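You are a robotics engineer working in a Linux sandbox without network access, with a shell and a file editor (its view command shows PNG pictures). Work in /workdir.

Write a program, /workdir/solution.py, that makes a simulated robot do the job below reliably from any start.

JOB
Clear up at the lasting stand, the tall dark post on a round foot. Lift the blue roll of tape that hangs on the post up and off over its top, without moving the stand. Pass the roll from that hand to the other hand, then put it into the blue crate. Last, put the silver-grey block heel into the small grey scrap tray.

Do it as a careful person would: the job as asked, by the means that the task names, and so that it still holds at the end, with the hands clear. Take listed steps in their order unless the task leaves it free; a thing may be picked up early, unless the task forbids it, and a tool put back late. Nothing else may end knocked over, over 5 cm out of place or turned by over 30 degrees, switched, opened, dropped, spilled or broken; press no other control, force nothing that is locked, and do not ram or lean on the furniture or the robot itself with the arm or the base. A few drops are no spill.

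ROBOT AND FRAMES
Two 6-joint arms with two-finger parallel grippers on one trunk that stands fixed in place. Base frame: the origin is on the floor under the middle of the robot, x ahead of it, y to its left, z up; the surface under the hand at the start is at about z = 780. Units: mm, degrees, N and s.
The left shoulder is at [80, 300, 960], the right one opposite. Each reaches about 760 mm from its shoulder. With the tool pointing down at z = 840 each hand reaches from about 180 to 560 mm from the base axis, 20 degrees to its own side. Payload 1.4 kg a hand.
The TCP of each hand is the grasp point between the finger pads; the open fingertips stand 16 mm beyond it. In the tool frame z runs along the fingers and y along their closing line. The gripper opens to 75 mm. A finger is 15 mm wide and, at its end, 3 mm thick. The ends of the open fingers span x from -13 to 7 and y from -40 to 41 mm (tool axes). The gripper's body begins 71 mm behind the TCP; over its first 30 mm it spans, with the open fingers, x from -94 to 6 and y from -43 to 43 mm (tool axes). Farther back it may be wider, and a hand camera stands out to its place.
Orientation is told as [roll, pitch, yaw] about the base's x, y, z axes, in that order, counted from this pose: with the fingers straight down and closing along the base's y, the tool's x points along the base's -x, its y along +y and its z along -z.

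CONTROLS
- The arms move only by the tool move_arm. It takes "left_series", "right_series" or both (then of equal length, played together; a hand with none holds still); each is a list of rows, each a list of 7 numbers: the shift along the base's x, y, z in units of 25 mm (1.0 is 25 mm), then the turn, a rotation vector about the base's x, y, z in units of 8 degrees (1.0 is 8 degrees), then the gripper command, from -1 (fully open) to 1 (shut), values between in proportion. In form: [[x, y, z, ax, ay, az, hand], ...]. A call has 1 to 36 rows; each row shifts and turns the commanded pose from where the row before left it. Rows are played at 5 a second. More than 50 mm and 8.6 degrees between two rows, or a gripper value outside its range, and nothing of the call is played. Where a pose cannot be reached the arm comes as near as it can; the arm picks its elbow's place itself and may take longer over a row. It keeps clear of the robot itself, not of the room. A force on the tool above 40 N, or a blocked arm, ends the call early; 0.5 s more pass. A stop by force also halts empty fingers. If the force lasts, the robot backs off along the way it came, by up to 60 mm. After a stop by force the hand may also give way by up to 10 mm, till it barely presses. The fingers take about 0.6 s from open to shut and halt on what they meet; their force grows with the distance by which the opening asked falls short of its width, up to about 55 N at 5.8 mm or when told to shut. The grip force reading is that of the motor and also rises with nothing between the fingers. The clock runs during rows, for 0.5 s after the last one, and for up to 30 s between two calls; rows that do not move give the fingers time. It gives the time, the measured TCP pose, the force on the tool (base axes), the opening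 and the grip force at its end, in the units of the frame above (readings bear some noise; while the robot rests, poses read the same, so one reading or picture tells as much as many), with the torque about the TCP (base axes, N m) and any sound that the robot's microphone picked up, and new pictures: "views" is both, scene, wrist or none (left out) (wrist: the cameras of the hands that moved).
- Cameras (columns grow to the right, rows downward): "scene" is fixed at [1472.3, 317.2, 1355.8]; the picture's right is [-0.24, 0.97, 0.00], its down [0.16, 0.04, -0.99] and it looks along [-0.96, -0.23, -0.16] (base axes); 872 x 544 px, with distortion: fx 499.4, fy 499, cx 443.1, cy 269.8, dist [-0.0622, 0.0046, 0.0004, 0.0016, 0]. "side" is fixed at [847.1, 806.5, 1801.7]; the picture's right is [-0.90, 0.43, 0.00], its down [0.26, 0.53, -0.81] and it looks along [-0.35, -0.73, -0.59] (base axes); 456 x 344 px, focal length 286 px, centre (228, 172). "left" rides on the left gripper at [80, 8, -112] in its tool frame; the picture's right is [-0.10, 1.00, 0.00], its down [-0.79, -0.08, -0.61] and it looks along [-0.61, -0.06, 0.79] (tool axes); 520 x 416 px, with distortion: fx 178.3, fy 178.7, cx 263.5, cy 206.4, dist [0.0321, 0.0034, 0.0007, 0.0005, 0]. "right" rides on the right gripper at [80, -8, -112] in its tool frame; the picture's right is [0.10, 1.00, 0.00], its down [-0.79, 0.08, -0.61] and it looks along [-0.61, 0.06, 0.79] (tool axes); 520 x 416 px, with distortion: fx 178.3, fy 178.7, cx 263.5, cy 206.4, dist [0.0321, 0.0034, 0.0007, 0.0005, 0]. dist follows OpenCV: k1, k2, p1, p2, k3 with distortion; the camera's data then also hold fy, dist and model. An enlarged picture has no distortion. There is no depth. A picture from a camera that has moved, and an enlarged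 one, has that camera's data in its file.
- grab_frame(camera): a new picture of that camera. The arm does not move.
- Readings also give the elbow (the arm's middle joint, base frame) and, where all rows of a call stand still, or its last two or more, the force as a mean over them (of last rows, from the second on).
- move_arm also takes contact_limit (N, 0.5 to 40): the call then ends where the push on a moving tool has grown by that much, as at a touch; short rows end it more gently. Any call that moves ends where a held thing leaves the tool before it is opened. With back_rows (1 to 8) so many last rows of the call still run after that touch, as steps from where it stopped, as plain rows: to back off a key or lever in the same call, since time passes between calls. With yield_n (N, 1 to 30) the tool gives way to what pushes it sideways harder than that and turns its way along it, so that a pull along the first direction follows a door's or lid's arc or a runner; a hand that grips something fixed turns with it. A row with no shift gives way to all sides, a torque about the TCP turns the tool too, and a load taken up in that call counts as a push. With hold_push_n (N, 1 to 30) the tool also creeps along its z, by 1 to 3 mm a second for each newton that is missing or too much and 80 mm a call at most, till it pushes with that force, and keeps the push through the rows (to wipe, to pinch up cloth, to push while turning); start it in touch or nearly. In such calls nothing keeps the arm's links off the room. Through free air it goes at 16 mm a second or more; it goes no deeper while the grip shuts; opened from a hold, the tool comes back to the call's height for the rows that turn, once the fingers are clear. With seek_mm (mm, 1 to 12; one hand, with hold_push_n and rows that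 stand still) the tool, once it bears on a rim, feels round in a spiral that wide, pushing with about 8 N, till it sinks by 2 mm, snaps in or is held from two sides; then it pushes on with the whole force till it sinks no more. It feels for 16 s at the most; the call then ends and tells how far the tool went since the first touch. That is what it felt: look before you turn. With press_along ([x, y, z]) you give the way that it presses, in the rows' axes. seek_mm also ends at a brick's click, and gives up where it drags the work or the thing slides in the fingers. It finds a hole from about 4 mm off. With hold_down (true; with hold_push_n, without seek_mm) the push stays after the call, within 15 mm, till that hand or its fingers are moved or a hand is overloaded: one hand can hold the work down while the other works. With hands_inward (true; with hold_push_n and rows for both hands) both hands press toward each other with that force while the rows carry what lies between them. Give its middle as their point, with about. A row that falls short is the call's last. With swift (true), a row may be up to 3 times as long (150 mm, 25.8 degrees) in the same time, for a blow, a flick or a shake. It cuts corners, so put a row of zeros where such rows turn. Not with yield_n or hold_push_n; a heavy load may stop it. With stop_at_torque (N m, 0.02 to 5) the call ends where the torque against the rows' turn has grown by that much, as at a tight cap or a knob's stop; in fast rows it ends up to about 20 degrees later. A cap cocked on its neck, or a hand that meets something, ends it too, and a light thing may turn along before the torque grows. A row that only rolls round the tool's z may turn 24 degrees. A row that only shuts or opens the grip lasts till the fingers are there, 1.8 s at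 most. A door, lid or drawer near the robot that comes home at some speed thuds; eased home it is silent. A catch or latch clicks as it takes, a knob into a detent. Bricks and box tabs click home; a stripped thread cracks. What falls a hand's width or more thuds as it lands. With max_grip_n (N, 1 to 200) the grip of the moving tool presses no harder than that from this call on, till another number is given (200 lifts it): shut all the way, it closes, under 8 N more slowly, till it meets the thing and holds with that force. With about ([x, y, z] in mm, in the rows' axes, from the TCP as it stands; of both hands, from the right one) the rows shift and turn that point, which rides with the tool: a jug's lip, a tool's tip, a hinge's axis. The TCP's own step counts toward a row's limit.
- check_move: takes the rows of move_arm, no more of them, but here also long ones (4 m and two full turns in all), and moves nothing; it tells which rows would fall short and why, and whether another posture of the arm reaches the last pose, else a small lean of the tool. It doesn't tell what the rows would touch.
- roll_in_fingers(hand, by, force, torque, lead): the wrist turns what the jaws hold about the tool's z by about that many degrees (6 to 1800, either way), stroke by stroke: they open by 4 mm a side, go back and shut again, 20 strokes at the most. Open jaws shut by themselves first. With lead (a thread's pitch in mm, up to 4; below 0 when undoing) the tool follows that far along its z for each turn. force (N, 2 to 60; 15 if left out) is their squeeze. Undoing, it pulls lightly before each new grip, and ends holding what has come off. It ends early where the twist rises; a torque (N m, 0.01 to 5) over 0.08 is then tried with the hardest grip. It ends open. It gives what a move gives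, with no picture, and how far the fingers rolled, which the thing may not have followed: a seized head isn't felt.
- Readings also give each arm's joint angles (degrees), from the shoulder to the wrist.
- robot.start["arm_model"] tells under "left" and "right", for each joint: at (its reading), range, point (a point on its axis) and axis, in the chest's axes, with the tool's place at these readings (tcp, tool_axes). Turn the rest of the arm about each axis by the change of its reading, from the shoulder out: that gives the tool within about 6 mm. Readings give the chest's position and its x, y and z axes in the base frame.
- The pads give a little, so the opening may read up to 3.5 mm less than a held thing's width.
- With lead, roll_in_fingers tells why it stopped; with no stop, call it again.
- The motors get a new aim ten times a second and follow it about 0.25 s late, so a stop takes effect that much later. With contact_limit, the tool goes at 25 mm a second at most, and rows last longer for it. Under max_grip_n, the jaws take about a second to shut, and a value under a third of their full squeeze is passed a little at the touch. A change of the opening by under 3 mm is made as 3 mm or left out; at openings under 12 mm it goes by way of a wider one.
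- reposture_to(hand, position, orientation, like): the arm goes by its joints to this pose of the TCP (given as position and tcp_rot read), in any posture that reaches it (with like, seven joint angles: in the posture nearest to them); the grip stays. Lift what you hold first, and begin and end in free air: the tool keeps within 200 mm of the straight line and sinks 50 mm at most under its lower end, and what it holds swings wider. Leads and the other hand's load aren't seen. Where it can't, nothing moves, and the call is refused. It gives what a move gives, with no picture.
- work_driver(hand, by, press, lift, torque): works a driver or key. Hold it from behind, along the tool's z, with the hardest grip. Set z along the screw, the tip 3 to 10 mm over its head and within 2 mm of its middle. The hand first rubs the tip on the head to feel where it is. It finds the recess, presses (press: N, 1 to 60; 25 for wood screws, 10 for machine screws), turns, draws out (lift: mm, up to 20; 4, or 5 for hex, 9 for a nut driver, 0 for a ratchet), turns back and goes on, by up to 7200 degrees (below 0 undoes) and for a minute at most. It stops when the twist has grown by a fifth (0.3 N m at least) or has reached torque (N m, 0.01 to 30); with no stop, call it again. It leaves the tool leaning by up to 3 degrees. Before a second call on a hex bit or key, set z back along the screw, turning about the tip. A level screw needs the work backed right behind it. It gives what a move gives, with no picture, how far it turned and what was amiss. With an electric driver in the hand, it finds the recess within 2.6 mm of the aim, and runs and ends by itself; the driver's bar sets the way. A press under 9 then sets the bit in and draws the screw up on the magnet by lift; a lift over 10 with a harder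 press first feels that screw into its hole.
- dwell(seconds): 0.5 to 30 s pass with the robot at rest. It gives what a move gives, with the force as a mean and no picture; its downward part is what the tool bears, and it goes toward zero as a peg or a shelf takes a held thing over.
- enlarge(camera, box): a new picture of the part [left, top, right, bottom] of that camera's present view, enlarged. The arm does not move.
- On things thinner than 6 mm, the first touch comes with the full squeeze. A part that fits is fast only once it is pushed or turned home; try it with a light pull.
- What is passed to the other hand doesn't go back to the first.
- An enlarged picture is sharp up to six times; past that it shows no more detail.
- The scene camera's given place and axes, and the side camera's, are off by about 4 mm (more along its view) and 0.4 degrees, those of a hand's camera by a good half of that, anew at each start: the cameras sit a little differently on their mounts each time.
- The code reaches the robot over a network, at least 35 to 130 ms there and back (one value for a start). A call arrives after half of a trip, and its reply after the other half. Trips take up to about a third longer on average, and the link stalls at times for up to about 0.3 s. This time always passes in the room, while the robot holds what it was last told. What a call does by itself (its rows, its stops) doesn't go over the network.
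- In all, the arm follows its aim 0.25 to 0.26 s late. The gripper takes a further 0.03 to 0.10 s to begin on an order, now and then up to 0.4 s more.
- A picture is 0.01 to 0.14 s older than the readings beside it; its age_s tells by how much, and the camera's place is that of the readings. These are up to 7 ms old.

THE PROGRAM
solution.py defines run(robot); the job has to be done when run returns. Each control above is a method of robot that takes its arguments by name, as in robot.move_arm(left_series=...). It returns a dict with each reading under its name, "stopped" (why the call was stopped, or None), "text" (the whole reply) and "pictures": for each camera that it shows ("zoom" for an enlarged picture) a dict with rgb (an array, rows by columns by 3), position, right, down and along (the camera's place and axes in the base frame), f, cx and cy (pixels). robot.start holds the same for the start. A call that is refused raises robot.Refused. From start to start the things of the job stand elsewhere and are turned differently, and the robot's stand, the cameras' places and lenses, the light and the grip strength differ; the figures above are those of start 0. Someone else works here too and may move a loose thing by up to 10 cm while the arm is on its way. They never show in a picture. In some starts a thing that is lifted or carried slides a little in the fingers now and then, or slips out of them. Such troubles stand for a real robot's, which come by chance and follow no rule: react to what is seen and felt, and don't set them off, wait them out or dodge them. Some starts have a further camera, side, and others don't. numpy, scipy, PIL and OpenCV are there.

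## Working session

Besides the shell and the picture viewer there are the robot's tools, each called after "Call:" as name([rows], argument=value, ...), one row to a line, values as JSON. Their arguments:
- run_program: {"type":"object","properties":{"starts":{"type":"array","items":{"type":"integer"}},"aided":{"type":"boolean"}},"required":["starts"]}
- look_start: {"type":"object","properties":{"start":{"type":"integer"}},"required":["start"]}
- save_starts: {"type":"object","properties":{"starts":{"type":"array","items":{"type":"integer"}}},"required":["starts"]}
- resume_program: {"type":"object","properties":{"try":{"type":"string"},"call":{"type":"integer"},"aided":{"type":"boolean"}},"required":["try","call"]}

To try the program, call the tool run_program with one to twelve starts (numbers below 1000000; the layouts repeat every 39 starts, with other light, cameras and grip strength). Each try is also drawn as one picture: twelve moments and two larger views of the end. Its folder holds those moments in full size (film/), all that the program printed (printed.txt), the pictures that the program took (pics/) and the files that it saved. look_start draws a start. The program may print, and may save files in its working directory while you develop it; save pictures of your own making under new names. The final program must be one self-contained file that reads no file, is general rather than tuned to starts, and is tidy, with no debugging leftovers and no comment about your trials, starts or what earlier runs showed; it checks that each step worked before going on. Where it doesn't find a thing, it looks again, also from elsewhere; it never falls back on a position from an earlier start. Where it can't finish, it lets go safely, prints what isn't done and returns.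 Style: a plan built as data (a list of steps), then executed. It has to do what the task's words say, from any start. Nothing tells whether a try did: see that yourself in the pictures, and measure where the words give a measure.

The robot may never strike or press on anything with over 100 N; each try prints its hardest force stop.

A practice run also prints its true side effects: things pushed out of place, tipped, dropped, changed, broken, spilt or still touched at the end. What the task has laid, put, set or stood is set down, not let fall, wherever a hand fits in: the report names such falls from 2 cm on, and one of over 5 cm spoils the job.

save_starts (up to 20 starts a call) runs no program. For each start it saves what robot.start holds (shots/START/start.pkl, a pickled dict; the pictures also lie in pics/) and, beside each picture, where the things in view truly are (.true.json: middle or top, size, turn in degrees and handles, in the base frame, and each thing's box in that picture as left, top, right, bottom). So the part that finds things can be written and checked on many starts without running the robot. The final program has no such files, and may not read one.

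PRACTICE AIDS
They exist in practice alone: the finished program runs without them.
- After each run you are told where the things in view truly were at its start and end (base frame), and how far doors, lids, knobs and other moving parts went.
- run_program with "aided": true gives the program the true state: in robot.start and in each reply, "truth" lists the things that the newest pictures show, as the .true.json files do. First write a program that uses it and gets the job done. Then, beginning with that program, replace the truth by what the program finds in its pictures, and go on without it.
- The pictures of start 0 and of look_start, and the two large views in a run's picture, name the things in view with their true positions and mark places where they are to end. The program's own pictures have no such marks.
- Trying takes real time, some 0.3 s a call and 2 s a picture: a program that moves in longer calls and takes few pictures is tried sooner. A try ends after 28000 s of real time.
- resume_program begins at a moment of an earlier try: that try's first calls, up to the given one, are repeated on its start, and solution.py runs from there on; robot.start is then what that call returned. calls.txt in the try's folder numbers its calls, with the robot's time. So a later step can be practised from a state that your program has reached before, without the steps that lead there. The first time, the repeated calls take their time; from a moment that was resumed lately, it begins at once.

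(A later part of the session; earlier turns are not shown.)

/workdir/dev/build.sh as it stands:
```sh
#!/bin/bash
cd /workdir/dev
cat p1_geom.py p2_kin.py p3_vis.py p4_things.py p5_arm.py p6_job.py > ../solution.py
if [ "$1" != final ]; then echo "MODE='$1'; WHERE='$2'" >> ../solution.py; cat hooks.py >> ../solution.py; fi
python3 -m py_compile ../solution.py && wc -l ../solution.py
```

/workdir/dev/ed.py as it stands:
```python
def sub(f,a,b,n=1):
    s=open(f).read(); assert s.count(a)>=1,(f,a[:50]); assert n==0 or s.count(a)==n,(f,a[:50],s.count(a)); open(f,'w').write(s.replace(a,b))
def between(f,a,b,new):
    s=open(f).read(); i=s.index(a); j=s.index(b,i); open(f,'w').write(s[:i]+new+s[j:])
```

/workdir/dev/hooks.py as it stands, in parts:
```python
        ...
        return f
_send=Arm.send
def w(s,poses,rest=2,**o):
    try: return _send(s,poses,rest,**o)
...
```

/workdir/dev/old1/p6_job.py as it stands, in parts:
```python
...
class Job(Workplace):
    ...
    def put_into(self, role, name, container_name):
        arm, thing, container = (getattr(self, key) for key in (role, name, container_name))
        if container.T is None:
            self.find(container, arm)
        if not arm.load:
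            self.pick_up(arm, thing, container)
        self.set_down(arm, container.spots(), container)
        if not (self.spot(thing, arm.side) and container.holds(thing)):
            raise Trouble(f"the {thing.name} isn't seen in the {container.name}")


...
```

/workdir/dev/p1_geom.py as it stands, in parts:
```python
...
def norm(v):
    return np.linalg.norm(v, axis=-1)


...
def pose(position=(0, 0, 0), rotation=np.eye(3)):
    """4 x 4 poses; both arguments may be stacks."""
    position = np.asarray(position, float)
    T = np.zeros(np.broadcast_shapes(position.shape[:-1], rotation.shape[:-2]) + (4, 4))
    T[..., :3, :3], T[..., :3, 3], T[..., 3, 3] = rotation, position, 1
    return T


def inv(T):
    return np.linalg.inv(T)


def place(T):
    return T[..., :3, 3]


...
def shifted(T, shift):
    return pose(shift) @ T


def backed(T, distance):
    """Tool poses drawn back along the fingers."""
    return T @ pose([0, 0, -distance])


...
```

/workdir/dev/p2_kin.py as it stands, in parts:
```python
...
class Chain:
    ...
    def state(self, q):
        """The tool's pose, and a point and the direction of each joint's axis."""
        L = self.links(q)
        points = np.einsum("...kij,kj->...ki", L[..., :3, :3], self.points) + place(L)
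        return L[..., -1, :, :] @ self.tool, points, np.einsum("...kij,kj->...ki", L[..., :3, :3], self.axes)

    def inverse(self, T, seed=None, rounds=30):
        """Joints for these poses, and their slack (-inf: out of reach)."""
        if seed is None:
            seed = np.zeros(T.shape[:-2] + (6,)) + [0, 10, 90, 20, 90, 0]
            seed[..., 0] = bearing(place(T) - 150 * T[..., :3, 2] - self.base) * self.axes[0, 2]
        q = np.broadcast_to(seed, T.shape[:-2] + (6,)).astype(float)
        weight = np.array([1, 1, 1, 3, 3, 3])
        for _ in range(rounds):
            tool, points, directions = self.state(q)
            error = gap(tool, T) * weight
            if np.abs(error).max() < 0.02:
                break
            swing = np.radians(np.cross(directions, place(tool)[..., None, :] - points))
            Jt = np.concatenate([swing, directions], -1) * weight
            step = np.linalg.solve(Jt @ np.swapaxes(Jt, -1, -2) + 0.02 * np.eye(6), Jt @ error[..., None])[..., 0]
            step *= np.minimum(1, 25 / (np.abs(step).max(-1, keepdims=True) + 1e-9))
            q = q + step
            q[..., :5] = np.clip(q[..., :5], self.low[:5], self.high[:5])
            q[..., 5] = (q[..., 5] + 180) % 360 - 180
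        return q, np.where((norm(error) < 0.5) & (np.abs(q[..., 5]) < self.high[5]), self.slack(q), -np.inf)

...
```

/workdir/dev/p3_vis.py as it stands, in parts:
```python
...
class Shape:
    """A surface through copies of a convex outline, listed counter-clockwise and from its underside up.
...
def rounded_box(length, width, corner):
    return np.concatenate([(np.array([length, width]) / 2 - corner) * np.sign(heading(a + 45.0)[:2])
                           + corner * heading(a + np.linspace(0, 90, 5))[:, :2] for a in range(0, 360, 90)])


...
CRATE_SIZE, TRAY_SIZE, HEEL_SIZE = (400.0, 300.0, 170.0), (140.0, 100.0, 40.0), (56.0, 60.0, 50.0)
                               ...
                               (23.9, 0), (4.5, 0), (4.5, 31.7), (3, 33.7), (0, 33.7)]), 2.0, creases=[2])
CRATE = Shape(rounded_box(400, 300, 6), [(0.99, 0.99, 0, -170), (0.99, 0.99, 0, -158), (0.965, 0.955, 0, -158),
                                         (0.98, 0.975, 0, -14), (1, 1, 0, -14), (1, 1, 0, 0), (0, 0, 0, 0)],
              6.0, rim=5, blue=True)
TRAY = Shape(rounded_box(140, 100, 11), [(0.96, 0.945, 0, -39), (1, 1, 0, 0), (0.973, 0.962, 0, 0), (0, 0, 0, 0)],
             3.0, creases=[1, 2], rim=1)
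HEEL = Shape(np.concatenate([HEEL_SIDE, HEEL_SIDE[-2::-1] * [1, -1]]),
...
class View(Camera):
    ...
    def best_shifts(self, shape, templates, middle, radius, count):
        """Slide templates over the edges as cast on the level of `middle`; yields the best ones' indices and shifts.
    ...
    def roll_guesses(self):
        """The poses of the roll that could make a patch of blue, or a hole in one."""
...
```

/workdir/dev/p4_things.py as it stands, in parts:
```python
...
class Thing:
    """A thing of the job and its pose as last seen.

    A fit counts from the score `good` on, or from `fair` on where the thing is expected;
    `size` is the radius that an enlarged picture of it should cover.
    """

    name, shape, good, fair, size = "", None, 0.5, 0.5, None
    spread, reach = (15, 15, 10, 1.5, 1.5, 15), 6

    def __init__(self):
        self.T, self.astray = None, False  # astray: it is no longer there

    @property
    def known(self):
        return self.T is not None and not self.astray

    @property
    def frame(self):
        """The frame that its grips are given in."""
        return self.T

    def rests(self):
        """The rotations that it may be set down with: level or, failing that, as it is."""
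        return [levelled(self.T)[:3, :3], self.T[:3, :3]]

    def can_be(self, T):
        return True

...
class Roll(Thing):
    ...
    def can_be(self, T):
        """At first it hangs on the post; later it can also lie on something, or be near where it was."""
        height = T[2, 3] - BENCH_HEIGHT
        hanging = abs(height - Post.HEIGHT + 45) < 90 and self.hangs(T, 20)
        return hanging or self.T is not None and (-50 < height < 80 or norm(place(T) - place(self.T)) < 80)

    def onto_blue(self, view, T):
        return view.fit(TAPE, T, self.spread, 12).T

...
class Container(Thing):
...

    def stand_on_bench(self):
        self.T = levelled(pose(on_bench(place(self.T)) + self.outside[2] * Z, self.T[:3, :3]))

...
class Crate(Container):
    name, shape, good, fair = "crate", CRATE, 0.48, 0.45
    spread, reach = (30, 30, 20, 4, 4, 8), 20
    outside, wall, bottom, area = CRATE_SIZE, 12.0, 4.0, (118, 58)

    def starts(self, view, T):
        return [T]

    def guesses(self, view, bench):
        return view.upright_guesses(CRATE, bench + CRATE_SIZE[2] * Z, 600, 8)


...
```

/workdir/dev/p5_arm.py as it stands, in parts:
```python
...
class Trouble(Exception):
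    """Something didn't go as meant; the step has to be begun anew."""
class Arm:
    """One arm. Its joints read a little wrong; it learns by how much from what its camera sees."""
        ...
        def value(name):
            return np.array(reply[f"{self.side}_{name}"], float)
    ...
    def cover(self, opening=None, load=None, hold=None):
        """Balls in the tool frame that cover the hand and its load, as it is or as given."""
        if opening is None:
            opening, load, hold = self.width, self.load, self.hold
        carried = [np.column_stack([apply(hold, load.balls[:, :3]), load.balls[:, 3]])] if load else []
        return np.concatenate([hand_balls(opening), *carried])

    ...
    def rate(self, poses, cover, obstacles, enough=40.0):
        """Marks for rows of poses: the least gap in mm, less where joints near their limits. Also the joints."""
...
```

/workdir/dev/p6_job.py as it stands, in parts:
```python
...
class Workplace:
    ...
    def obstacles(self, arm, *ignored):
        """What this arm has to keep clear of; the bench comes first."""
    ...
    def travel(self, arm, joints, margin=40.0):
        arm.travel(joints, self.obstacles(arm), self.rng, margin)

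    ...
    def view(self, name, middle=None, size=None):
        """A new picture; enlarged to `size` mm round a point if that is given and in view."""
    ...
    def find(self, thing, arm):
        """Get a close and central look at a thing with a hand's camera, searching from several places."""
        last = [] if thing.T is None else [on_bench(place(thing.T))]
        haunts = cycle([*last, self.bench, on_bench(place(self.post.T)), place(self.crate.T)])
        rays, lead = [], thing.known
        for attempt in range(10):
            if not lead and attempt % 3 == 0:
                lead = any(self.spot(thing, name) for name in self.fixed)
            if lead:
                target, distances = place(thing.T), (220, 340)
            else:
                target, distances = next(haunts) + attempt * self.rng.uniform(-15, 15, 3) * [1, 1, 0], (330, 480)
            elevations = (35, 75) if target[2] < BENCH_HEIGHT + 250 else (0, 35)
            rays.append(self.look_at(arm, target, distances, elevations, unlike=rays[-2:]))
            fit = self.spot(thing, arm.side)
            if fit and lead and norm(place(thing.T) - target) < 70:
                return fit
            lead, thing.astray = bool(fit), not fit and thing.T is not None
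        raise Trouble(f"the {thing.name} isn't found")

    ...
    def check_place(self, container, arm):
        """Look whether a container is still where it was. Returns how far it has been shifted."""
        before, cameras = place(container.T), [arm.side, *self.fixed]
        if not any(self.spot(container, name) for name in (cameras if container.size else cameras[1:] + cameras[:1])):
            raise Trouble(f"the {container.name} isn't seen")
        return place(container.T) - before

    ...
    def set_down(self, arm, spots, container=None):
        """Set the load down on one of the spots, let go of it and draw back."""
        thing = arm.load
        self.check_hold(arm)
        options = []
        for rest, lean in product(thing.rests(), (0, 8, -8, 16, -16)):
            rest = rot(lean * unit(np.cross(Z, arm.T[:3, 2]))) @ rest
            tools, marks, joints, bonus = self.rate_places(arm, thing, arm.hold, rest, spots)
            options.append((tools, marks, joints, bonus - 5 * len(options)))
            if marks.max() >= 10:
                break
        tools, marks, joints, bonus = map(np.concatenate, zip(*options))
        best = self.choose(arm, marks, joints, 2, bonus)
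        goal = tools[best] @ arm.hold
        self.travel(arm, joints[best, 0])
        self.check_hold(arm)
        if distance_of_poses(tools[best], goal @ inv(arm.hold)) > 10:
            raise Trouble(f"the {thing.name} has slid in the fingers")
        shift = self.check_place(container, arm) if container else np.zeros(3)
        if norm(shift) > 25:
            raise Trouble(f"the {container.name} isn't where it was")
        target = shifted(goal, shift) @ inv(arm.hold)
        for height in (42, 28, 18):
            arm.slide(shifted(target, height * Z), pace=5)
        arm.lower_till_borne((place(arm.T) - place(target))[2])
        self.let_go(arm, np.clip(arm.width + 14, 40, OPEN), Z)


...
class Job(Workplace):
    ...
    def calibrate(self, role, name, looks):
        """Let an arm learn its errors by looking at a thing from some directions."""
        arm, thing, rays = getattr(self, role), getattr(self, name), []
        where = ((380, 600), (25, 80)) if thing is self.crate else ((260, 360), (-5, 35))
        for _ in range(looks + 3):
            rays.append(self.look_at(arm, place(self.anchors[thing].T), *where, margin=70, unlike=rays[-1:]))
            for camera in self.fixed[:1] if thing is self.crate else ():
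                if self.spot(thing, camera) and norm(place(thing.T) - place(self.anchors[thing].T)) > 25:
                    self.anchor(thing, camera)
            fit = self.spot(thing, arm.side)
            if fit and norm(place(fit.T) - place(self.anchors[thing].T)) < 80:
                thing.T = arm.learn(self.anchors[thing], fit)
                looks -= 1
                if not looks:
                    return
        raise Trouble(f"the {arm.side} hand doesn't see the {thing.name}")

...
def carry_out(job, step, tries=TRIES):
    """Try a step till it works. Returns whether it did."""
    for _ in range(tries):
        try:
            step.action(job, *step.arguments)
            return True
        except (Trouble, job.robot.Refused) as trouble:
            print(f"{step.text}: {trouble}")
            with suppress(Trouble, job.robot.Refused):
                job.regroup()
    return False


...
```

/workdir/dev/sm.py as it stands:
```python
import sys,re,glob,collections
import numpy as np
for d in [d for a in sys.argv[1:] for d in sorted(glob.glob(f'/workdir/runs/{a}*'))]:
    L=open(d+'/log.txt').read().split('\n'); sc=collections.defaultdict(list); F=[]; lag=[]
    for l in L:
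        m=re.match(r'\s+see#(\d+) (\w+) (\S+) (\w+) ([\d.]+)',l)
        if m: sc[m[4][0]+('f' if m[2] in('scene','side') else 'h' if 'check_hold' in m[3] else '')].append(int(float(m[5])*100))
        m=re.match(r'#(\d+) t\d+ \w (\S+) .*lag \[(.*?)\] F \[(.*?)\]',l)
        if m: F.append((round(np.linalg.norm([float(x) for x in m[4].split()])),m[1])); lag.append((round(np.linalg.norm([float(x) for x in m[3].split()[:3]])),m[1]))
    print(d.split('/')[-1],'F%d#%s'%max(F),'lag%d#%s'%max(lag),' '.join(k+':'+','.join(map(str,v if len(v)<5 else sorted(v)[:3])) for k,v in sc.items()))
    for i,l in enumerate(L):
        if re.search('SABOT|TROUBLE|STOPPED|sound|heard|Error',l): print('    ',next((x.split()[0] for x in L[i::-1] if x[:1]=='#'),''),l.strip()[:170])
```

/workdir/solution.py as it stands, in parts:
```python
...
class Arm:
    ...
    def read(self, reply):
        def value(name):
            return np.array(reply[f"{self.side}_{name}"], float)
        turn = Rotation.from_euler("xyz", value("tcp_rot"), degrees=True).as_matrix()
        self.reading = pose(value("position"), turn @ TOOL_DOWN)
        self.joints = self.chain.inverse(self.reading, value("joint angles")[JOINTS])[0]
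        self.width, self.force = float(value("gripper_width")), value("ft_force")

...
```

Call:
run_program(starts=[33,37,38], aided=true)

```text
start 33: the program ran to its end; ended at 284 s after 160 calls; force stops 0; side effects: none; picture: runs/018_start33/film.png
truly, at the start (base frame, mm): masking tape middle [563.0, -391.0, 1235.0], turned -92.0 degrees; last crate middle [640.0, 200.0, 865.0], turned 0.0 degrees; block heel middle [543.0, -286.0, 816.0], turned -32.0 degrees; scrap tray middle [604.0, -90.0, 800.0], turned -112.0 degrees; lasting stand middle [561.0, -395.0, 1015.0], turned -90.0 degrees; insole board offcut middle [604.0, -133.0, 785.0], turned -45.0 degrees; staple carton flap middle [499.0, 495.0, 782.0], turned to 86.0 degrees (shut 0.0, open 88.0); insole board offcut middle [591.0, -85.0, 785.0], turned -30.0 degrees; staple strip middle [548.0, 517.0, 784.0], turned -147.0 degrees; staple strip middle [536.0, 530.0, 784.0], turned -147.0 degrees; insole board offcut middle [633.0, -59.0, 785.0], turned -63.0 degrees; staple carton middle [555.0, 531.0, 791.0], turned -147.0 degrees; air coupler middle [442.0, 621.0, 800.0], turned 99.0 degrees; magazine cover middle [545.0, 573.0, 799.0], slid to 0.0 (shut 0.0, open 105.0); stand wing screw middle [586.0, -365.0, 1235.0], turned to 0.4 degrees (shut 0.0, open 180.0); sponge middle [600.0, -660.0, 796.0]
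truly, at the end (base frame, mm): masking tape middle [630.0, 175.0, 840.0], turned 139.0 degrees; last crate middle [640.0, 200.0, 865.0], turned 0.0 degrees; block heel middle [613.0, -89.0, 811.0], turned -10.0 degrees; scrap tray middle [605.0, -91.0, 800.0], turned -111.0 degrees; lasting stand middle [561.0, -395.0, 1015.0], turned -90.0 degrees; stand wing screw middle [586.0, -365.0, 1235.0], turned to 0.4 degrees (shut 0.0, open 180.0); staple carton flap middle [499.0, 495.0, 782.0], turned to 86.0 degrees (shut 0.0, open 88.0); stand pin middle [561.0, -395.0, 1268.0], turned to 0.5 degrees (shut 0.0, open 360.0); staple strip middle [548.0, 517.0, 784.0], turned -147.0 degrees; staple strip middle [536.0, 530.0, 784.0], turned -147.0 degrees; insole board offcut middle [605.0, -134.0, 785.0], turned -44.0 degrees; staple carton middle [555.0, 531.0, 791.0], turned -147.0 degrees; air coupler middle [442.0, 621.0, 800.0], turned 99.0 degrees; insole board offcut middle [592.0, -86.0, 785.0], turned -29.0 degrees; magazine cover middle [545.0, 573.0, 799.0], slid to 0.0 (shut 0.0, open 105.0)
truly, parts that move: staple carton flap turns from 0 (shut) to 88 (open) degrees: 86 at the start, 86 to 86 on the way, 86 at the end; magazine cover slides from 0 (shut) to 105 (open) mm: 0 at the start, 0 to 0 on the way, 0 at the end; stand wing screw turns from 0 (shut) to 180 (open) degrees: 0.4 at the start, 0.3 to 0.4 on the way, 0.4 at the end; stand pin turns from 0 (shut) to 360 (open) degrees: 0.5 at the start, 0.5 to 0.5 on the way, 0.5 at the end
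put the roll into the crate: the roll has left the left hand
Done: the roll is in the crate and the heel in the tray.

start 37: the program ran to its end; ended at 413 s after 222 calls; force stops 0; side effects: none; picture: runs/018_start37/film.png
truly, at the start (base frame, mm): masking tape middle [563.0, -391.0, 1235.0], turned -92.0 degrees; last crate middle [640.0, 200.0, 865.0], turned 0.0 degrees; block heel middle [543.0, -286.0, 816.0], turned -32.0 degrees; scrap tray middle [588.0, -132.0, 800.0], turned -165.0 degrees; lasting stand middle [561.0, -395.0, 1015.0], turned -90.0 degrees; insole board offcut middle [553.0, -158.0, 785.0], turned -99.0 degrees; insole board offcut middle [584.0, -118.0, 785.0], turned -84.0 degrees; staple carton flap middle [499.0, 495.0, 782.0], turned to 86.0 degrees (shut 0.0, open 88.0); staple strip middle [536.0, 530.0, 784.0], turned -147.0 degrees; staple carton middle [555.0, 531.0, 791.0], turned -147.0 degrees; air coupler middle [442.0, 621.0, 800.0], turned 99.0 degrees; magazine cover middle [545.0, 573.0, 799.0], slid to 0.0 (shut 0.0, open 105.0); stand wing screw middle [586.0, -365.0, 1235.0], turned to 0.4 degrees (shut 0.0, open 180.0); sponge middle [600.0, -660.0, 796.0]; stand pin middle [561.0, -395.0, 1268.0], turned to 0.5 degrees (shut 0.0, open 360.0)
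truly, at the end (base frame, mm): masking tape middle [649.0, 176.0, 796.0], turned -16.0 degrees; last crate middle [640.0, 200.0, 865.0], turned 0.0 degrees; block heel middle [578.0, -136.0, 812.0], turned 60.0 degrees; scrap tray middle [588.0, -132.0, 800.0], turned -166.0 degrees; lasting stand middle [561.0, -395.0, 1015.0], turned -90.0 degrees; staple carton flap middle [499.0, 495.0, 782.0], turned to 86.0 degrees (shut 0.0, open 88.0); stand wing screw middle [586.0, -365.0, 1235.0], turned to 0.3 degrees (shut 0.0, open 180.0); insole board offcut middle [553.0, -157.0, 785.0], turned -99.0 degrees; stand pin middle [561.0, -395.0, 1268.0], turned to 0.5 degrees (shut 0.0, open 360.0); insole board offcut middle [584.0, -118.0, 785.0], turned -84.0 degrees; staple carton middle [555.0, 531.0, 791.0], turned -147.0 degrees; air coupler middle [442.0, 621.0, 800.0], turned 99.0 degrees; magazine cover middle [545.0, 573.0, 799.0], slid to 0.0 (shut 0.0, open 105.0); insole board offcut middle [630.0, -137.0, 785.0], turned -117.0 degrees
truly, parts that move: staple carton flap turns from 0 (shut) to 88 (open) degrees: 86 at the start, 86 to 86 on the way, 86 at the end; magazine cover slides from 0 (shut) to 105 (open) mm: 0 at the start, 0 to 0 on the way, 0 at the end; stand wing screw turns from 0 (shut) to 180 (open) degrees: 0.4 at the start, 0.3 to 0.4 on the way, 0.3 at the end; stand pin turns from 0 (shut) to 360 (open) degrees: 0.5 at the start, 0.5 to 0.5 on the way, 0.5 at the end
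put the roll into the crate: the roll has left the left hand
put the roll into the crate: the roll has left the left hand
Done: the roll is in the crate and the heel in the tray.

start 38: the program ran to its end; ended at 307 s after 174 calls; force stops 0; side effects: none; picture: runs/018_start38/film.png
truly, at the start (base frame, mm): masking tape middle [513.0, -341.0, 1235.0], turned -92.0 degrees; last crate middle [590.0, 250.0, 865.0], turned 0.0 degrees; block heel middle [493.0, -236.0, 816.0], turned -32.0 degrees; scrap tray middle [395.0, -2.0, 800.0], turned -94.0 degrees; lasting stand middle [511.0, -345.0, 1015.0], turned -90.0 degrees; staple carton flap middle [449.0, 545.0, 782.0], turned to 86.0 degrees (shut 0.0, open 88.0); insole board offcut middle [413.0, 36.0, 785.0], turned -45.0 degrees; staple carton middle [505.0, 581.0, 791.0], turned -147.0 degrees; insole board offcut middle [381.0, -1.0, 785.0], turned -12.0 degrees; magazine cover middle [495.0, 623.0, 799.0], slid to 0.0 (shut 0.0, open 105.0); air coupler middle [392.0, 671.0, 800.0], turned 99.0 degrees; sponge middle [550.0, -610.0, 796.0]; stapler trigger middle [536.0, 693.0, 800.0], turned to -0.0 degrees (shut 0.0, open 24.0); two-strap shoe last middle [720.0, 650.0, 832.0], turned 77.0 degrees; stand wing screw middle [536.0, -315.0, 1235.0], turned to 0.4 degrees (shut 0.0, open 180.0); air stapler middle [507.0, 694.0, 801.0], turned 99.0 degrees
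truly, at the end (base frame, mm): masking tape middle [615.0, 276.0, 796.0], turned 33.0 degrees; last crate middle [590.0, 250.0, 865.0], turned 0.0 degrees; block heel middle [398.0, 2.0, 811.0], turned -101.0 degrees; scrap tray middle [393.0, -2.0, 800.0], turned -94.0 degrees; lasting stand middle [511.0, -345.0, 1015.0], turned -90.0 degrees; stand wing screw middle [536.0, -315.0, 1235.0], turned to 0.4 degrees (shut 0.0, open 180.0); stand pin middle [511.0, -345.0, 1268.0], turned to 0.5 degrees (shut 0.0, open 360.0); insole board offcut middle [407.0, -43.0, 785.0], turned -27.0 degrees; staple carton flap middle [449.0, 545.0, 782.0], turned to 86.0 degrees (shut 0.0, open 88.0); insole board offcut middle [412.0, 36.0, 785.0], turned -45.0 degrees; insole board offcut middle [380.0, -1.0, 785.0], turned -12.0 degrees; staple carton middle [505.0, 581.0, 791.0], turned -147.0 degrees; magazine cover middle [495.0, 623.0, 799.0], slid to 0.0 (shut 0.0, open 105.0); air coupler middle [392.0, 671.0, 800.0], turned 99.0 degrees
truly, parts that move: staple carton flap turns from 0 (shut) to 88 (open) degrees: 86 at the start, 86 to 86 on the way, 86 at the end; magazine cover slides from 0 (shut) to 105 (open) mm: 0 at the start, 0 to 0 on the way, 0 at the end; stapler trigger turns from 0 (shut) to 24 (open) degrees: -0 at the start, -0 to -0 on the way, -0 at the end; stand wing screw turns from 0 (shut) to 180 (open) degrees: 0.4 at the start, 0.4 to 0.4 on the way, 0.4 at the end; stand pin turns from 0 (shut) to 360 (open) degrees: 0.5 at the start, 0.5 to 0.5 on the way, 0.5 at the end
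put the roll into the crate: the roll has left the left hand
Done: the roll is in the crate and the heel in the tray.
```

```bash
cd /workdir/dev; python3 sm.py 018; grep -B16 -A12 "TROUBLE" ../runs/018_start37/log.txt | tail -30 | cut -c1-165; ./build.sh nofixed
```

```text
018_start33 F9#114 lag20#99 Cf:76,77,88 Rf:66,83,86 Pf:42 C:81,66,88 R:81,84,85 Rh:84,86,90 Ph:63,64,74 Tf:72,75 T:86,75,76 Hf:85,77 H:80,81,81 Hh:84,83,83
     #33 SABOTAGE plan 4 take
     #40 SABOTAGE drop roll
     #72 SABOTAGE drop roll
     #72 heard thud
     #77 TROUBLE the roll has left the left hand
018_start37 F7#27 lag15#48 Cf:69,69,77 Rf:85,85,76 Pf:56 C:82,65,86 R:18,21,34 Rh:77,80,81 Ph:65,66,73 Tf:71,76 T:84,66,72 Hf:85,80 H:80,81,83 Hh:84,84,80
     #33 SABOTAGE plan 4 take
     #40 SABOTAGE drop roll
     #74 SABOTAGE drop roll
     #79 TROUBLE the roll has left the left hand
     #118 STOPPED stopped in row 6 (left hand): the held thing left the tool; the commanded pose is now the measured one
     #118 TROUBLE the roll has left the left hand
018_start38 F7#94 lag15#166 Cf:71,72,78 Rf:82,83,81 Pf:47 C:78,67,83 R:76,79,80 Rh:78,80,80 Ph:66,66,65 Tf:34,36,37 T:87,68,77 Hf:86,81 H:70,79,81 Hh:72,76,79
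     #33 SABOTAGE plan 2 take
     #37 SABOTAGE drop roll
     #73 SABOTAGE drop roll
     #78 TROUBLE the roll has left the left hand
--
#105 t205 l travel<travel<look_at 19 [ 378.7  183.9 1091.2] lag [ 0.2  0.2  2.3 -0.4 -0.5 -0.1] F [ 0.1 -0.4  0.3] w 75.0
  see#106 left sight<spot<find ROLL 0.89 [475.1  79.2 970.7] n [-0.0, -0.0, 1.0] d [  8.1  12.   -6.8   0.1   0.1 -13. ]
#107 t214 l set_opening<grasp<pick_up 0 [ 379.3  183.8 1091.8] lag [-0.3  0.3  1.7 -0.3 -0.2 -0.2] F [1.7 0.1 1.8] w 45.0
#108 t221 l travel<travel<grasp 25 [ 432.3  141.3 1040.7] lag [ 1.8 -1.   0.9 -0.2 -0.3  0.4] F [-2.8  1.6 -2.5] w 45.0
  see#109 left sight<spot<grasp ROLL 0.94 [468.3  73.2 967.5] n [0.0, -0.01, 1.0] d [-6.8 -6.1 -3.2  0.6  0.2 -1.4]
#110 t223 l slide<grasp<pick_up 2 [ 439.9  131.1 1034.3] lag [ 0.1 -0.5 -6.   0.3  0.6 -0.1] F [-0.6  0.6  1.5] w 45.0
#111 t225 l slide<grasp<pick_up 3 [ 447.8  127.8 1010.3] lag [ 0.9  0.1 -1.8  0.1  0.2 -0.1] F [-4.6  1.7 -2. ] w 45.0
#112 t226 l slide<grasp<pick_up 2 [ 453.3  126.9 1002.5] lag [ 4.1 -0.8  0.4 -0.4 -0.4  0.1] F [-4.   1.1 -1.9] w 45.0
#113 t227 l slide<settle<grasp 1 [ 456.6  125.6 1003.8] lag [ 3.4 -0.3  0.7 -0.4 -0.1  0.1] F [-4.2  0.6 -1.5] w 45.0
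  see#114 left sight<spot<grasp ROLL 0.91 [469.  74. 967.] n [-0.0, -0.01, 1.0] d [ 0.8  0.8 -0.6 -0.1 -0.1  3.5]
#115 t230 l slide<grasp<pick_up 2 [463.  123.5 996.5] lag [ 2.6  0.2 -2.1  0.3  0.1  0.5] F [-2.1  0.   0.5] w 45.0
#116 t231 l slide<grasp<pick_up 2 [470.2 122.2 984.6] lag [ 1.9  0.2 -2.1  0.2  0.   0.3] F [-4.1  2.1 -1.3] w 45.0
#117 t232 l slide<grasp<pick_up 1 [475.7 120.6 977.2] lag [ 2.1  0.3 -2.4  0.1  0.1  0.1] F [-2.  -0.5  0.4] w 45.0
#118 t234 l set_opening<grasp<pick_up 0 [476.5 119.8 977.9] lag [ 1.3  1.  -3.1  0.2  0.3  0. ] F [-1.2  0.8  0.2] w 18.3
  see#119 left sight<grasp<pick_up ROLL 0.83 [464.4  75.7 966.1] n [-0.0, -0.01, 1.0] d [-4.6  1.8 -0.8  0.1 -0.1  4.3]
   STOPPED stopped in row 6 (left hand): the held thing left the tool; the commanded pose is now the measured one
TROUBLE the roll has left the left hand
#121 t239 l slide<pick_up<put_into 5 [ 477.   120.5 1018.8] lag [0. 0. 0. 0. 0. 0.] F [ 0.4  0.  -0.1] w 0.0
#122 t240 l regroup<carry_out<run 0 [ 477.   120.5 1018.8] lag [0. 0. 0. 0. 0. 0.] F [ 0.1  0.  -0.5] w 0.0
#123 t242 l slide<regroup<carry_out 7 [ 440.3  129.4 1056.6] lag [-0.8 -0.   8.4 -0.4 -0.8  0.4] F [ 0.8  0.9 -2.5] w 0.0
#124 t244 l set_opening<regroup<carry_out 0 [ 440.6  129.2 1060.1] lag [-1.1  0.2  4.8 -0.3 -0.6  0.2] F [ 0.1 -0.2 -0.6] w 75.0
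#125 t245 r regroup<carry_out<run 0 [ 319.7 -300.6 1014.4] lag [-0.2  0.6  1.1  0.1 -0.1  0. ] F [-0.2  0.6  0.1] w 55.2
#128 t249 l travel<travel<look_at 9 [ 378.1  117.7 1009.3] lag [-3.6 -1.   1.3 -0.3  0.3 -0.2] F [ 2.8 -0.9  2.3] w 75.0
#130 t254 l travel<travel<look_at 18 [436.9 -55.7 941.7] lag [-0.9 -0.7 -7.4  0.7  0.2  0.5] F [-0.3  0.4  1.3] w 75.0
#132 t260 l travel<travel<look_at 21 [ 429.4 -139.   993.1] lag [ 0.2 -3.2 -2.   0.3  0.1 -0.4] F [-3.8  4.3 -1.8] w 75.0
#136 t267 l travel<travel<look_at 24 [ 466.4  136.5 1079.9] lag [ 0.2  3.   7.  -0.2 -0.9  0.4] F [-1.1  0.8 -2.3] w 75.0
#138 t272 l travel<travel<look_at 15 [ 325.4   88.4 1016.9] lag [-2.6  0.3  1.6 -0.3  0.2 -0.5] F [ 1.7 -1.9  1.3] w 75.0
  see#139 left search<spot<find ROLL 0.86 [466.3  77.9 974.2] n [-0.0, 0.0, 1.0] d [-109.3   55.7   94.2   33.4   47.6   10.9]
  see#140 left sight<search<spot ROLL 0.91 [466.7  78.  973.7] n [-0.01, -0.0, 1.0] d [ 0.4  0.1 -0.5  0.2 -0.1  1.9]
1666 ../solution.py
```

Call:
run_program(starts=[5,22], aided=true)

```text
start 5: the program ran to its end; ended at 251 s after 144 calls; force stops 0; side effects: none; picture: runs/019_start5/film.png
truly, at the start (base frame, mm): masking tape middle [563.0, -341.0, 1235.0], turned -92.0 degrees; last crate middle [640.0, 250.0, 865.0], turned 0.0 degrees; block heel middle [543.0, -236.0, 816.0], turned -32.0 degrees; scrap tray middle [586.0, -73.0, 800.0], turned -17.0 degrees; lasting stand middle [561.0, -345.0, 1015.0], turned -90.0 degrees; insole board offcut middle [553.0, -46.0, 785.0], turned 32.0 degrees; staple carton flap middle [499.0, 545.0, 782.0], turned to 86.0 degrees (shut 0.0, open 88.0); staple strip middle [548.0, 567.0, 784.0], turned -147.0 degrees; staple strip middle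 [536.0, 580.0, 784.0], turned -147.0 degrees; sponge middle [600.0, -610.0, 796.0]; staple carton middle [555.0, 581.0, 791.0], turned -147.0 degrees; stand wing screw middle [586.0, -315.0, 1235.0], turned to 0.4 degrees (shut 0.0, open 180.0); air coupler middle [442.0, 671.0, 800.0], turned 99.0 degrees; magazine cover middle [545.0, 623.0, 799.0], slid to 0.0 (shut 0.0, open 105.0); stand pin middle [561.0, -345.0, 1268.0], turned to 0.5 degrees (shut 0.0, open 360.0); cement brush middle [460.0, -710.0, 788.0], turned 86.0 degrees
truly, at the end (base frame, mm): masking tape middle [538.0, -53.0, 832.0], turned 2.0 degrees; last crate middle [640.0, 250.0, 865.0], turned 0.0 degrees; block heel middle [543.0, -236.0, 816.0], turned -32.0 degrees; scrap tray middle [586.0, -73.0, 800.0], turned -17.0 degrees; lasting stand middle [561.0, -345.0, 1015.0], turned -90.0 degrees; stand wing screw middle [586.0, -315.0, 1235.0], turned to 0.3 degrees (shut 0.0, open 180.0); stand pin middle [561.0, -345.0, 1268.0], turned to 0.5 degrees (shut 0.0, open 360.0); staple carton middle [555.0, 581.0, 791.0], turned -147.0 degrees
truly, parts that move: staple carton flap turns from 0 (shut) to 88 (open) degrees: 86 at the start, 86 to 86 on the way, 86 at the end; stand wing screw turns from 0 (shut) to 180 (open) degrees: 0.4 at the start, 0.3 to 0.4 on the way, 0.3 at the end; magazine cover slides from 0 (shut) to 105 (open) mm: 0 at the start, 0 to 0 on the way, 0 at the end; stand pin turns from 0 (shut) to 360 (open) degrees: 0.5 at the start, 0.5 to 0.5 on the way, 0.5 at the end; stapler trigger turns from 0 (shut) to 24 (open) degrees: -0 at the start, -0 to -0 on the way, -0 at the end
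put the roll into the crate: the crate isn't seen
put the roll into the crate: the crate isn't seen
put the roll into the crate: the crate isn't seen
put the roll into the crate: the crate isn't seen
put the roll into the crate: the crate isn't seen
put the roll into the crate: the crate isn't seen
put the roll into the crate: the crate isn't seen
put the roll into the crate: the crate isn't seen
Not done: put the roll into the crate; take the second hand clear; find the tray; put the heel into the tray; take the first hand clear

start 22: the program ran to its end; ended at 370 s after 196 calls; force stops 0; side effects: none; picture: runs/019_start22/film.png
truly, at the start (base frame, mm): masking tape middle [513.0, -341.0, 1235.0], turned -92.0 degrees; last crate middle [590.0, 250.0, 865.0], turned 0.0 degrees; block heel middle [493.0, -236.0, 816.0], turned -32.0 degrees; scrap tray middle [460.0, 7.0, 800.0], turned 31.0 degrees; lasting stand middle [511.0, -345.0, 1015.0], turned -90.0 degrees; insole board offcut middle [486.0, 41.0, 785.0], turned 98.0 degrees; insole board offcut middle [467.0, -5.0, 785.0], turned 113.0 degrees; insole board offcut middle [418.0, 0.0, 785.0], turned 80.0 degrees; magazine cover middle [495.0, 623.0, 799.0], slid to 0.0 (shut 0.0, open 105.0); two-strap shoe last middle [720.0, 650.0, 832.0], turned 77.0 degrees; sponge middle [550.0, -610.0, 796.0]; stand wing screw middle [536.0, -315.0, 1235.0], turned to 0.4 degrees (shut 0.0, open 180.0); air stapler middle [507.0, 694.0, 801.0], turned 99.0 degrees; stand pin middle [511.0, -345.0, 1268.0], turned to 0.5 degrees (shut 0.0, open 360.0); two-strap shoe last middle [801.0, 632.0, 832.0], turned 60.0 degrees; cement brush middle [410.0, -710.0, 788.0], turned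 86.0 degrees
truly, at the end (base frame, mm): masking tape middle [507.0, -51.0, 816.0], turned -2.0 degrees; last crate middle [590.0, 250.0, 865.0], turned 0.0 degrees; block heel middle [493.0, -236.0, 816.0], turned -32.0 degrees; scrap tray middle [457.0, 20.0, 800.0], turned 30.0 degrees; lasting stand middle [511.0, -345.0, 1015.0], turned -90.0 degrees; stand wing screw middle [536.0, -315.0, 1235.0], turned to 0.4 degrees (shut 0.0, open 180.0); stand pin middle [511.0, -345.0, 1268.0], turned to 0.5 degrees (shut 0.0, open 360.0); insole board offcut middle [440.0, -24.0, 785.0], turned 68.0 degrees; insole board offcut middle [471.0, -6.0, 785.0], turned 115.0 degrees; insole board offcut middle [506.0, 16.0, 785.0], turned 100.0 degrees; magazine cover middle [495.0, 623.0, 799.0], slid to 0.0 (shut 0.0, open 105.0); sponge middle [550.0, -610.0, 796.0]
truly, parts that move: magazine cover slides from 0 (shut) to 105 (open) mm: 0 at the start, 0 to 0 on the way, 0 at the end; stand wing screw turns from 0 (shut) to 180 (open) degrees: 0.4 at the start, 0.3 to 0.4 on the way, 0.4 at the end; stand pin turns from 0 (shut) to 360 (open) degrees: 0.5 at the start, 0.5 to 0.5 on the way, 0.5 at the end; staple carton flap turns from 0 (shut) to 88 (open) degrees: 86 at the start, 86 to 86 on the way, 86 at the end
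find the stand, the roll and the crate: the crate, or the roll on its post, isn't found
find the stand, the roll and the crate: the crate, or the roll on its post, isn't found
find the stand, the roll and the crate: the crate, or the roll on its post, isn't found
put the roll into the crate: the crate isn't seen
put the roll into the crate: the crate isn't seen
put the roll into the crate: the crate isn't seen
put the roll into the crate: the crate isn't seen
put the roll into the crate: the crate isn't seen
put the roll into the crate: the crate isn't seen
put the roll into the crate: the crate isn't seen
put the roll into the crate: the crate isn't seen
Not done: put the roll into the crate; take the second hand clear; find the tray; put the heel into the tray; take the first hand clear
```

```bash
cd /workdir/dev; python3 - <<'E'
from ed import *
sub('p4_things.py','''    `size` is the radius that an enlarged picture of it should cover.
''','''    `size` is the radius that an enlarged picture of it should cover, `distances` how far off it is seen best.
''')
sub('p4_things.py','''    spread, reach = (15, 15, 10, 1.5, 1.5, 15), 6

''','''    spread, reach, distances = (15, 15, 10, 1.5, 1.5, 15), 6, (220, 340)

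''')
sub('p4_things.py','''    spread, reach = (30, 30, 20, 4, 4, 8), 20
''','''    spread, reach, distances = (30, 30, 20, 4, 4, 8), 20, (380, 600)
''')
sub('p4_things.py','''    def stand_on_bench(self):''','''    @property
    def known(self):
        """It may be shifted, but it can't fall or roll away."""
        return self.T is not None

    def stand_on_bench(self):''')
sub('p6_job.py','''place(thing.T), (220, 340)''','''place(thing.T), thing.distances''')
sub('p6_job.py','''        """Look whether a container is still where it was. Returns how far it has been shifted."""''','''        """Look whether a container is still where it was, if need be from elsewhere. Returns its shift."""''')
sub('p6_job.py','''            raise Trouble(f"the {container.name} isn't seen")
''','''            self.find(container, arm)
''')
sub('p6_job.py','''        target = shifted(goal, shift) @ inv(arm.hold)
''','''        if norm(arm.q - joints[best, 0]) > 10:
            self.travel(arm, joints[best, 0])
        target = shifted(goal, shift) @ inv(arm.hold)
''')
sub('p6_job.py','''        where = ((380, 600), (25, 80)) if thing is self.crate else ((260, 360), (-5, 35))''','''        where = (thing.distances, (25, 80)) if thing is self.crate else ((260, 360), (-5, 35))''')
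E
./build.sh nofixed
```

```text
1673 ../solution.py
```

Call:
run_program(starts=[5,12], aided=true)

```text
start 5: the program ran to its end; ended at 284 s after 143 calls; force stops 0; side effects: none; picture: runs/020_start5/film.png
truly, at the start (base frame, mm): masking tape middle [563.0, -341.0, 1235.0], turned -92.0 degrees; last crate middle [640.0, 250.0, 865.0], turned 0.0 degrees; block heel middle [543.0, -236.0, 816.0], turned -32.0 degrees; scrap tray middle [586.0, -73.0, 800.0], turned -17.0 degrees; lasting stand middle [561.0, -345.0, 1015.0], turned -90.0 degrees; insole board offcut middle [553.0, -46.0, 785.0], turned 32.0 degrees; staple carton flap middle [499.0, 545.0, 782.0], turned to 86.0 degrees (shut 0.0, open 88.0); staple strip middle [548.0, 567.0, 784.0], turned -147.0 degrees; staple strip middle [536.0, 580.0, 784.0], turned -147.0 degrees; sponge middle [600.0, -610.0, 796.0]; staple carton middle [555.0, 581.0, 791.0], turned -147.0 degrees; stand wing screw middle [586.0, -315.0, 1235.0], turned to 0.4 degrees (shut 0.0, open 180.0); air coupler middle [442.0, 671.0, 800.0], turned 99.0 degrees; magazine cover middle [545.0, 623.0, 799.0], slid to 0.0 (shut 0.0, open 105.0); stand pin middle [561.0, -345.0, 1268.0], turned to 0.5 degrees (shut 0.0, open 360.0); cement brush middle [460.0, -710.0, 788.0], turned 86.0 degrees
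truly, at the end (base frame, mm): masking tape middle [645.0, 220.0, 796.0], turned -11.0 degrees; last crate middle [640.0, 250.0, 865.0], turned 0.0 degrees; block heel middle [591.0, -69.0, 811.0], turned 55.0 degrees; scrap tray middle [586.0, -73.0, 800.0], turned -17.0 degrees; lasting stand middle [561.0, -345.0, 1015.0], turned -90.0 degrees; stand wing screw middle [586.0, -315.0, 1235.0], turned to 0.3 degrees (shut 0.0, open 180.0); stand pin middle [561.0, -345.0, 1268.0], turned to 0.5 degrees (shut 0.0, open 360.0); insole board offcut middle [582.0, -86.0, 785.0], turned 64.0 degrees; insole board offcut middle [553.0, -46.0, 785.0], turned 32.0 degrees; staple carton middle [555.0, 581.0, 791.0], turned -147.0 degrees
truly, parts that move: staple carton flap turns from 0 (shut) to 88 (open) degrees: 86 at the start, 86 to 86 on the way, 86 at the end; stand wing screw turns from 0 (shut) to 180 (open) degrees: 0.4 at the start, 0.3 to 0.4 on the way, 0.3 at the end; magazine cover slides from 0 (shut) to 105 (open) mm: 0 at the start, 0 to 0 on the way, 0 at the end; stand pin turns from 0 (shut) to 360 (open) degrees: 0.5 at the start, 0.5 to 0.5 on the way, 0.5 at the end; stapler trigger turns from 0 (shut) to 24 (open) degrees: -0 at the start, -0 to -0 on the way, -0 at the end; safety foot slides from 0 (shut) to 5 (open) mm: -0 at the start, -0 to -0 on the way, -0 at the end
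Done: the roll is in the crate and the heel in the tray.

start 12: the program ran to its end; ended at 286 s after 146 calls; force stops 0; side effects: none; picture: runs/020_start12/film.png
truly, at the start (base frame, mm): masking tape middle [513.0, -341.0, 1235.0], turned -92.0 degrees; last crate middle [590.0, 250.0, 865.0], turned 0.0 degrees; block heel middle [493.0, -236.0, 816.0], turned -32.0 degrees; scrap tray middle [500.0, -74.0, 800.0], turned 67.0 degrees; lasting stand middle [511.0, -345.0, 1015.0], turned -90.0 degrees; staple carton flap middle [449.0, 545.0, 782.0], turned to 86.0 degrees (shut 0.0, open 88.0); insole board offcut middle [470.0, -104.0, 785.0], turned 116.0 degrees; staple carton middle [505.0, 581.0, 791.0], turned -147.0 degrees; insole board offcut middle [513.0, -79.0, 785.0], turned 149.0 degrees; magazine cover middle [495.0, 623.0, 799.0], slid to 0.0 (shut 0.0, open 105.0); insole board offcut middle [501.0, -31.0, 785.0], turned 134.0 degrees; air coupler middle [392.0, 671.0, 800.0], turned 99.0 degrees; safety foot middle [612.0, 672.0, 796.0], slid to -0.0 (shut 0.0, open 5.0); sponge middle [550.0, -610.0, 796.0]; stapler trigger middle [536.0, 693.0, 800.0], turned to -0.0 degrees (shut 0.0, open 24.0); two-strap shoe last middle [720.0, 650.0, 832.0], turned 77.0 degrees
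truly, at the end (base frame, mm): masking tape middle [629.0, 225.0, 796.0], turned -20.0 degrees; last crate middle [590.0, 250.0, 865.0], turned 0.0 degrees; block heel middle [500.0, -69.0, 812.0], turned -14.0 degrees; scrap tray middle [500.0, -74.0, 800.0], turned 67.0 degrees; lasting stand middle [511.0, -345.0, 1015.0], turned -90.0 degrees; stand wing screw middle [536.0, -315.0, 1235.0], turned to 0.4 degrees (shut 0.0, open 180.0); stand pin middle [511.0, -345.0, 1268.0], turned to 0.5 degrees (shut 0.0, open 360.0); insole board offcut middle [470.0, -104.0, 785.0], turned 116.0 degrees; staple carton flap middle [449.0, 545.0, 782.0], turned to 86.0 degrees (shut 0.0, open 88.0); insole board offcut middle [513.0, -79.0, 785.0], turned 149.0 degrees; insole board offcut middle [501.0, -31.0, 785.0], turned 134.0 degrees; staple carton middle [505.0, 581.0, 791.0], turned -147.0 degrees; magazine cover middle [495.0, 623.0, 799.0], slid to 0.0 (shut 0.0, open 105.0); air coupler middle [392.0, 671.0, 800.0], turned 99.0 degrees; sponge middle [550.0, -610.0, 796.0]
truly, parts that move: staple carton flap turns from 0 (shut) to 88 (open) degrees: 86 at the start, 86 to 86 on the way, 86 at the end; magazine cover slides from 0 (shut) to 105 (open) mm: 0 at the start, 0 to 0 on the way, 0 at the end; safety foot slides from 0 (shut) to 5 (open) mm: -0 at the start, -0 to -0 on the way, -0 at the end; stapler trigger turns from 0 (shut) to 24 (open) degrees: -0 at the start, -0 to -0 on the way, -0 at the end; stand wing screw turns from 0 (shut) to 180 (open) degrees: 0.4 at the start, 0.4 to 0.4 on the way, 0.4 at the end; stand pin turns from 0 (shut) to 360 (open) degrees: 0.5 at the start, 0.5 to 0.5 on the way, 0.5 at the end
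Done: the roll is in the crate and the heel in the tray.
```

```bash
cd /workdir/dev; ./build.sh final; awk 'length>120{print FILENAME": "FNR": "$0}' p*.py; python3 - <<'E'
import ast,re,collections
s=open('/workdir/solution.py').read(); t=ast.parse(s)
names=collections.Counter(re.findall(r'[A-Za-z_]\w*',s))
for n in ast.walk(t):
    if isinstance(n,(ast.FunctionDef,ast.ClassDef)):
        if names[n.name]<2 and not n.name.startswith('__'): print('unused',n.name)
    if isinstance(n,ast.FunctionDef):
        st={x.id for x in ast.walk(n) if isinstance(x,ast.Name) and isinstance(x.ctx,ast.Store)}|{a.arg for a in n.args.args}
        ld={x.id for x in ast.walk(n) if isinstance(x,ast.Name) and isinstance(x.ctx,ast.Load)}
        if st-ld-{'_','self'}: print(n.name,st-ld-{'_','self'})
    if isinstance(n,ast.Name) and isinstance(n.ctx,ast.Store) and n.id.isupper() and names[n.id]<2: print('const',n.id)
    if isinstance(n,ast.Attribute) and isinstance(n.ctx,ast.Store) and names[n.attr]<2: print('attr',n.attr)
E
grep -n "\.force\|sunk\|SIZE = " ../solution.py; python3 -m pyflakes ../solution.py 2>&1 | head -3
```

```text
1565 ../solution.py
p3_vis.py: 251:         return [pose(middle + shift, turns[k]) for k, shift in self.best_shifts(shape, templates, middle, radius, count)]
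p4_things.py: 129:         return [self.onto_blue(view, T) for T in view.roll_guesses() if norm((place(T) - bench)[:2]) < 700 and self.can_be(T)]
p6_job.py: 197:                     tools = np.array([shifted(backed(arm.T, back), up * Z) for back, up in ((60, 0), (45, 30), (15, 45))])
p6_job.py: 451:             marks, offering = giver.rate((rolls @ inv(giver.hold))[:, None], giver.cover(), self.obstacles(giver, taker))
balls {'directions'}
best_shifts {'score'}
can_be {'T'}
starts {'view'}
starts {'view'}
attr force
367:CRATE_SIZE, TRAY_SIZE, HEEL_SIZE = (400.0, 300.0, 170.0), (140.0, 100.0, 40.0), (56.0, 60.0, 50.0)
844:        self.width, self.force = float(value("gripper_width")), value("ft_force")
955:        sunk = top - place(self.T)[2]
957:        return sunk
python3.13: No module named pyflakes
```

```bash
cd /workdir/dev; python3 - <<'E'
from ed import *
sub('p3_vis.py','''        return [pose(middle + shift, turns[k]) for k, shift in self.best_shifts(shape, templates, middle, radius, count)]''','''        return [pose(middle + shift, turns[k])
                for k, shift in self.best_shifts(shape, templates, middle, radius, count)]''')
sub('p4_things.py','''        return [self.onto_blue(view, T) for T in view.roll_guesses() if norm((place(T) - bench)[:2]) < 700 and self.can_be(T)]''','''        return [self.onto_blue(view, T) for T in view.roll_guesses()
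                if norm((place(T) - bench)[:2]) < 700 and self.can_be(T)]''')
sub('p6_job.py','''                    tools = np.array([shifted(backed(arm.T, back), up * Z) for back, up in ((60, 0), (45, 30), (15, 45))])''','''                    tools = np.array([shifted(backed(arm.T, back), up * Z)
                                      for back, up in ((60, 0), (45, 30), (15, 45))])''')
sub('p6_job.py','''            marks, offering = giver.rate((rolls @ inv(giver.hold))[:, None], giver.cover(), self.obstacles(giver, taker))''','''            marks, offering = giver.rate((rolls @ inv(giver.hold))[:, None], giver.cover(),
                                         self.obstacles(giver, taker))''')
sub('p2_kin.py','''        tool, points, directions = self.state(q)
        shoulder''','''        tool, points, _ = self.state(q)
        shoulder''')
sub('p5_arm.py','''self.width, self.force = float(value("gripper_width")), value("ft_force")''','''self.width = float(value("gripper_width"))''')
sub('p5_arm.py','''        sunk = top - place(self.T)[2]
''','')
sub('p5_arm.py','''        return sunk
''','')
sub('p3_vis.py','''CRATE = Shape(rounded_box(400, 300, 6), [(0.99, 0.99, 0, -170), (0.99, 0.99, 0, -158), (0.965, 0.955, 0, -158),
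                                         (0.98, 0.975, 0, -14), (1, 1, 0, -14), (1, 1, 0, 0), (0, 0, 0, 0)],
              6.0, rim=5, blue=True)
TRAY = Shape(rounded_box(140, 100, 11), [(0.96, 0.945, 0, -39), (1, 1, 0, 0), (0.973, 0.962, 0, 0), (0, 0, 0, 0)],
             3.0, creases=[1, 2], rim=1)''','''CRATE = Shape(rounded_box(*CRATE_SIZE[:2], 6),
              [(0.99, 0.99, 0, -170), (0.99, 0.99, 0, -158), (0.965, 0.955, 0, -158), (0.98, 0.975, 0, -14),
               (1, 1, 0, -14), (1, 1, 0, 0), (0, 0, 0, 0)], 6.0, rim=5, blue=True)
TRAY = Shape(rounded_box(*TRAY_SIZE[:2], 11),
             [(0.96, 0.945, 0, -39), (1, 1, 0, 0), (0.973, 0.962, 0, 0), (0, 0, 0, 0)], 3.0, creases=[1, 2], rim=1)''')
sub('p6_job.py','''        except (Trouble, job.robot.Refused) as trouble:''','''        except (Trouble, job.robot.Refused, np.linalg.LinAlgError, cv2.error) as trouble:''')
sub('hooks.py','''_send=Arm.send
''','''_read=Arm.read
def w(s,r): _read(s,r); s.force=np.array(r[s.side+'_ft_force'])
Arm.read=w
_send=Arm.send
''')
E
./build.sh
```

```text
1678 ../solution.py
```

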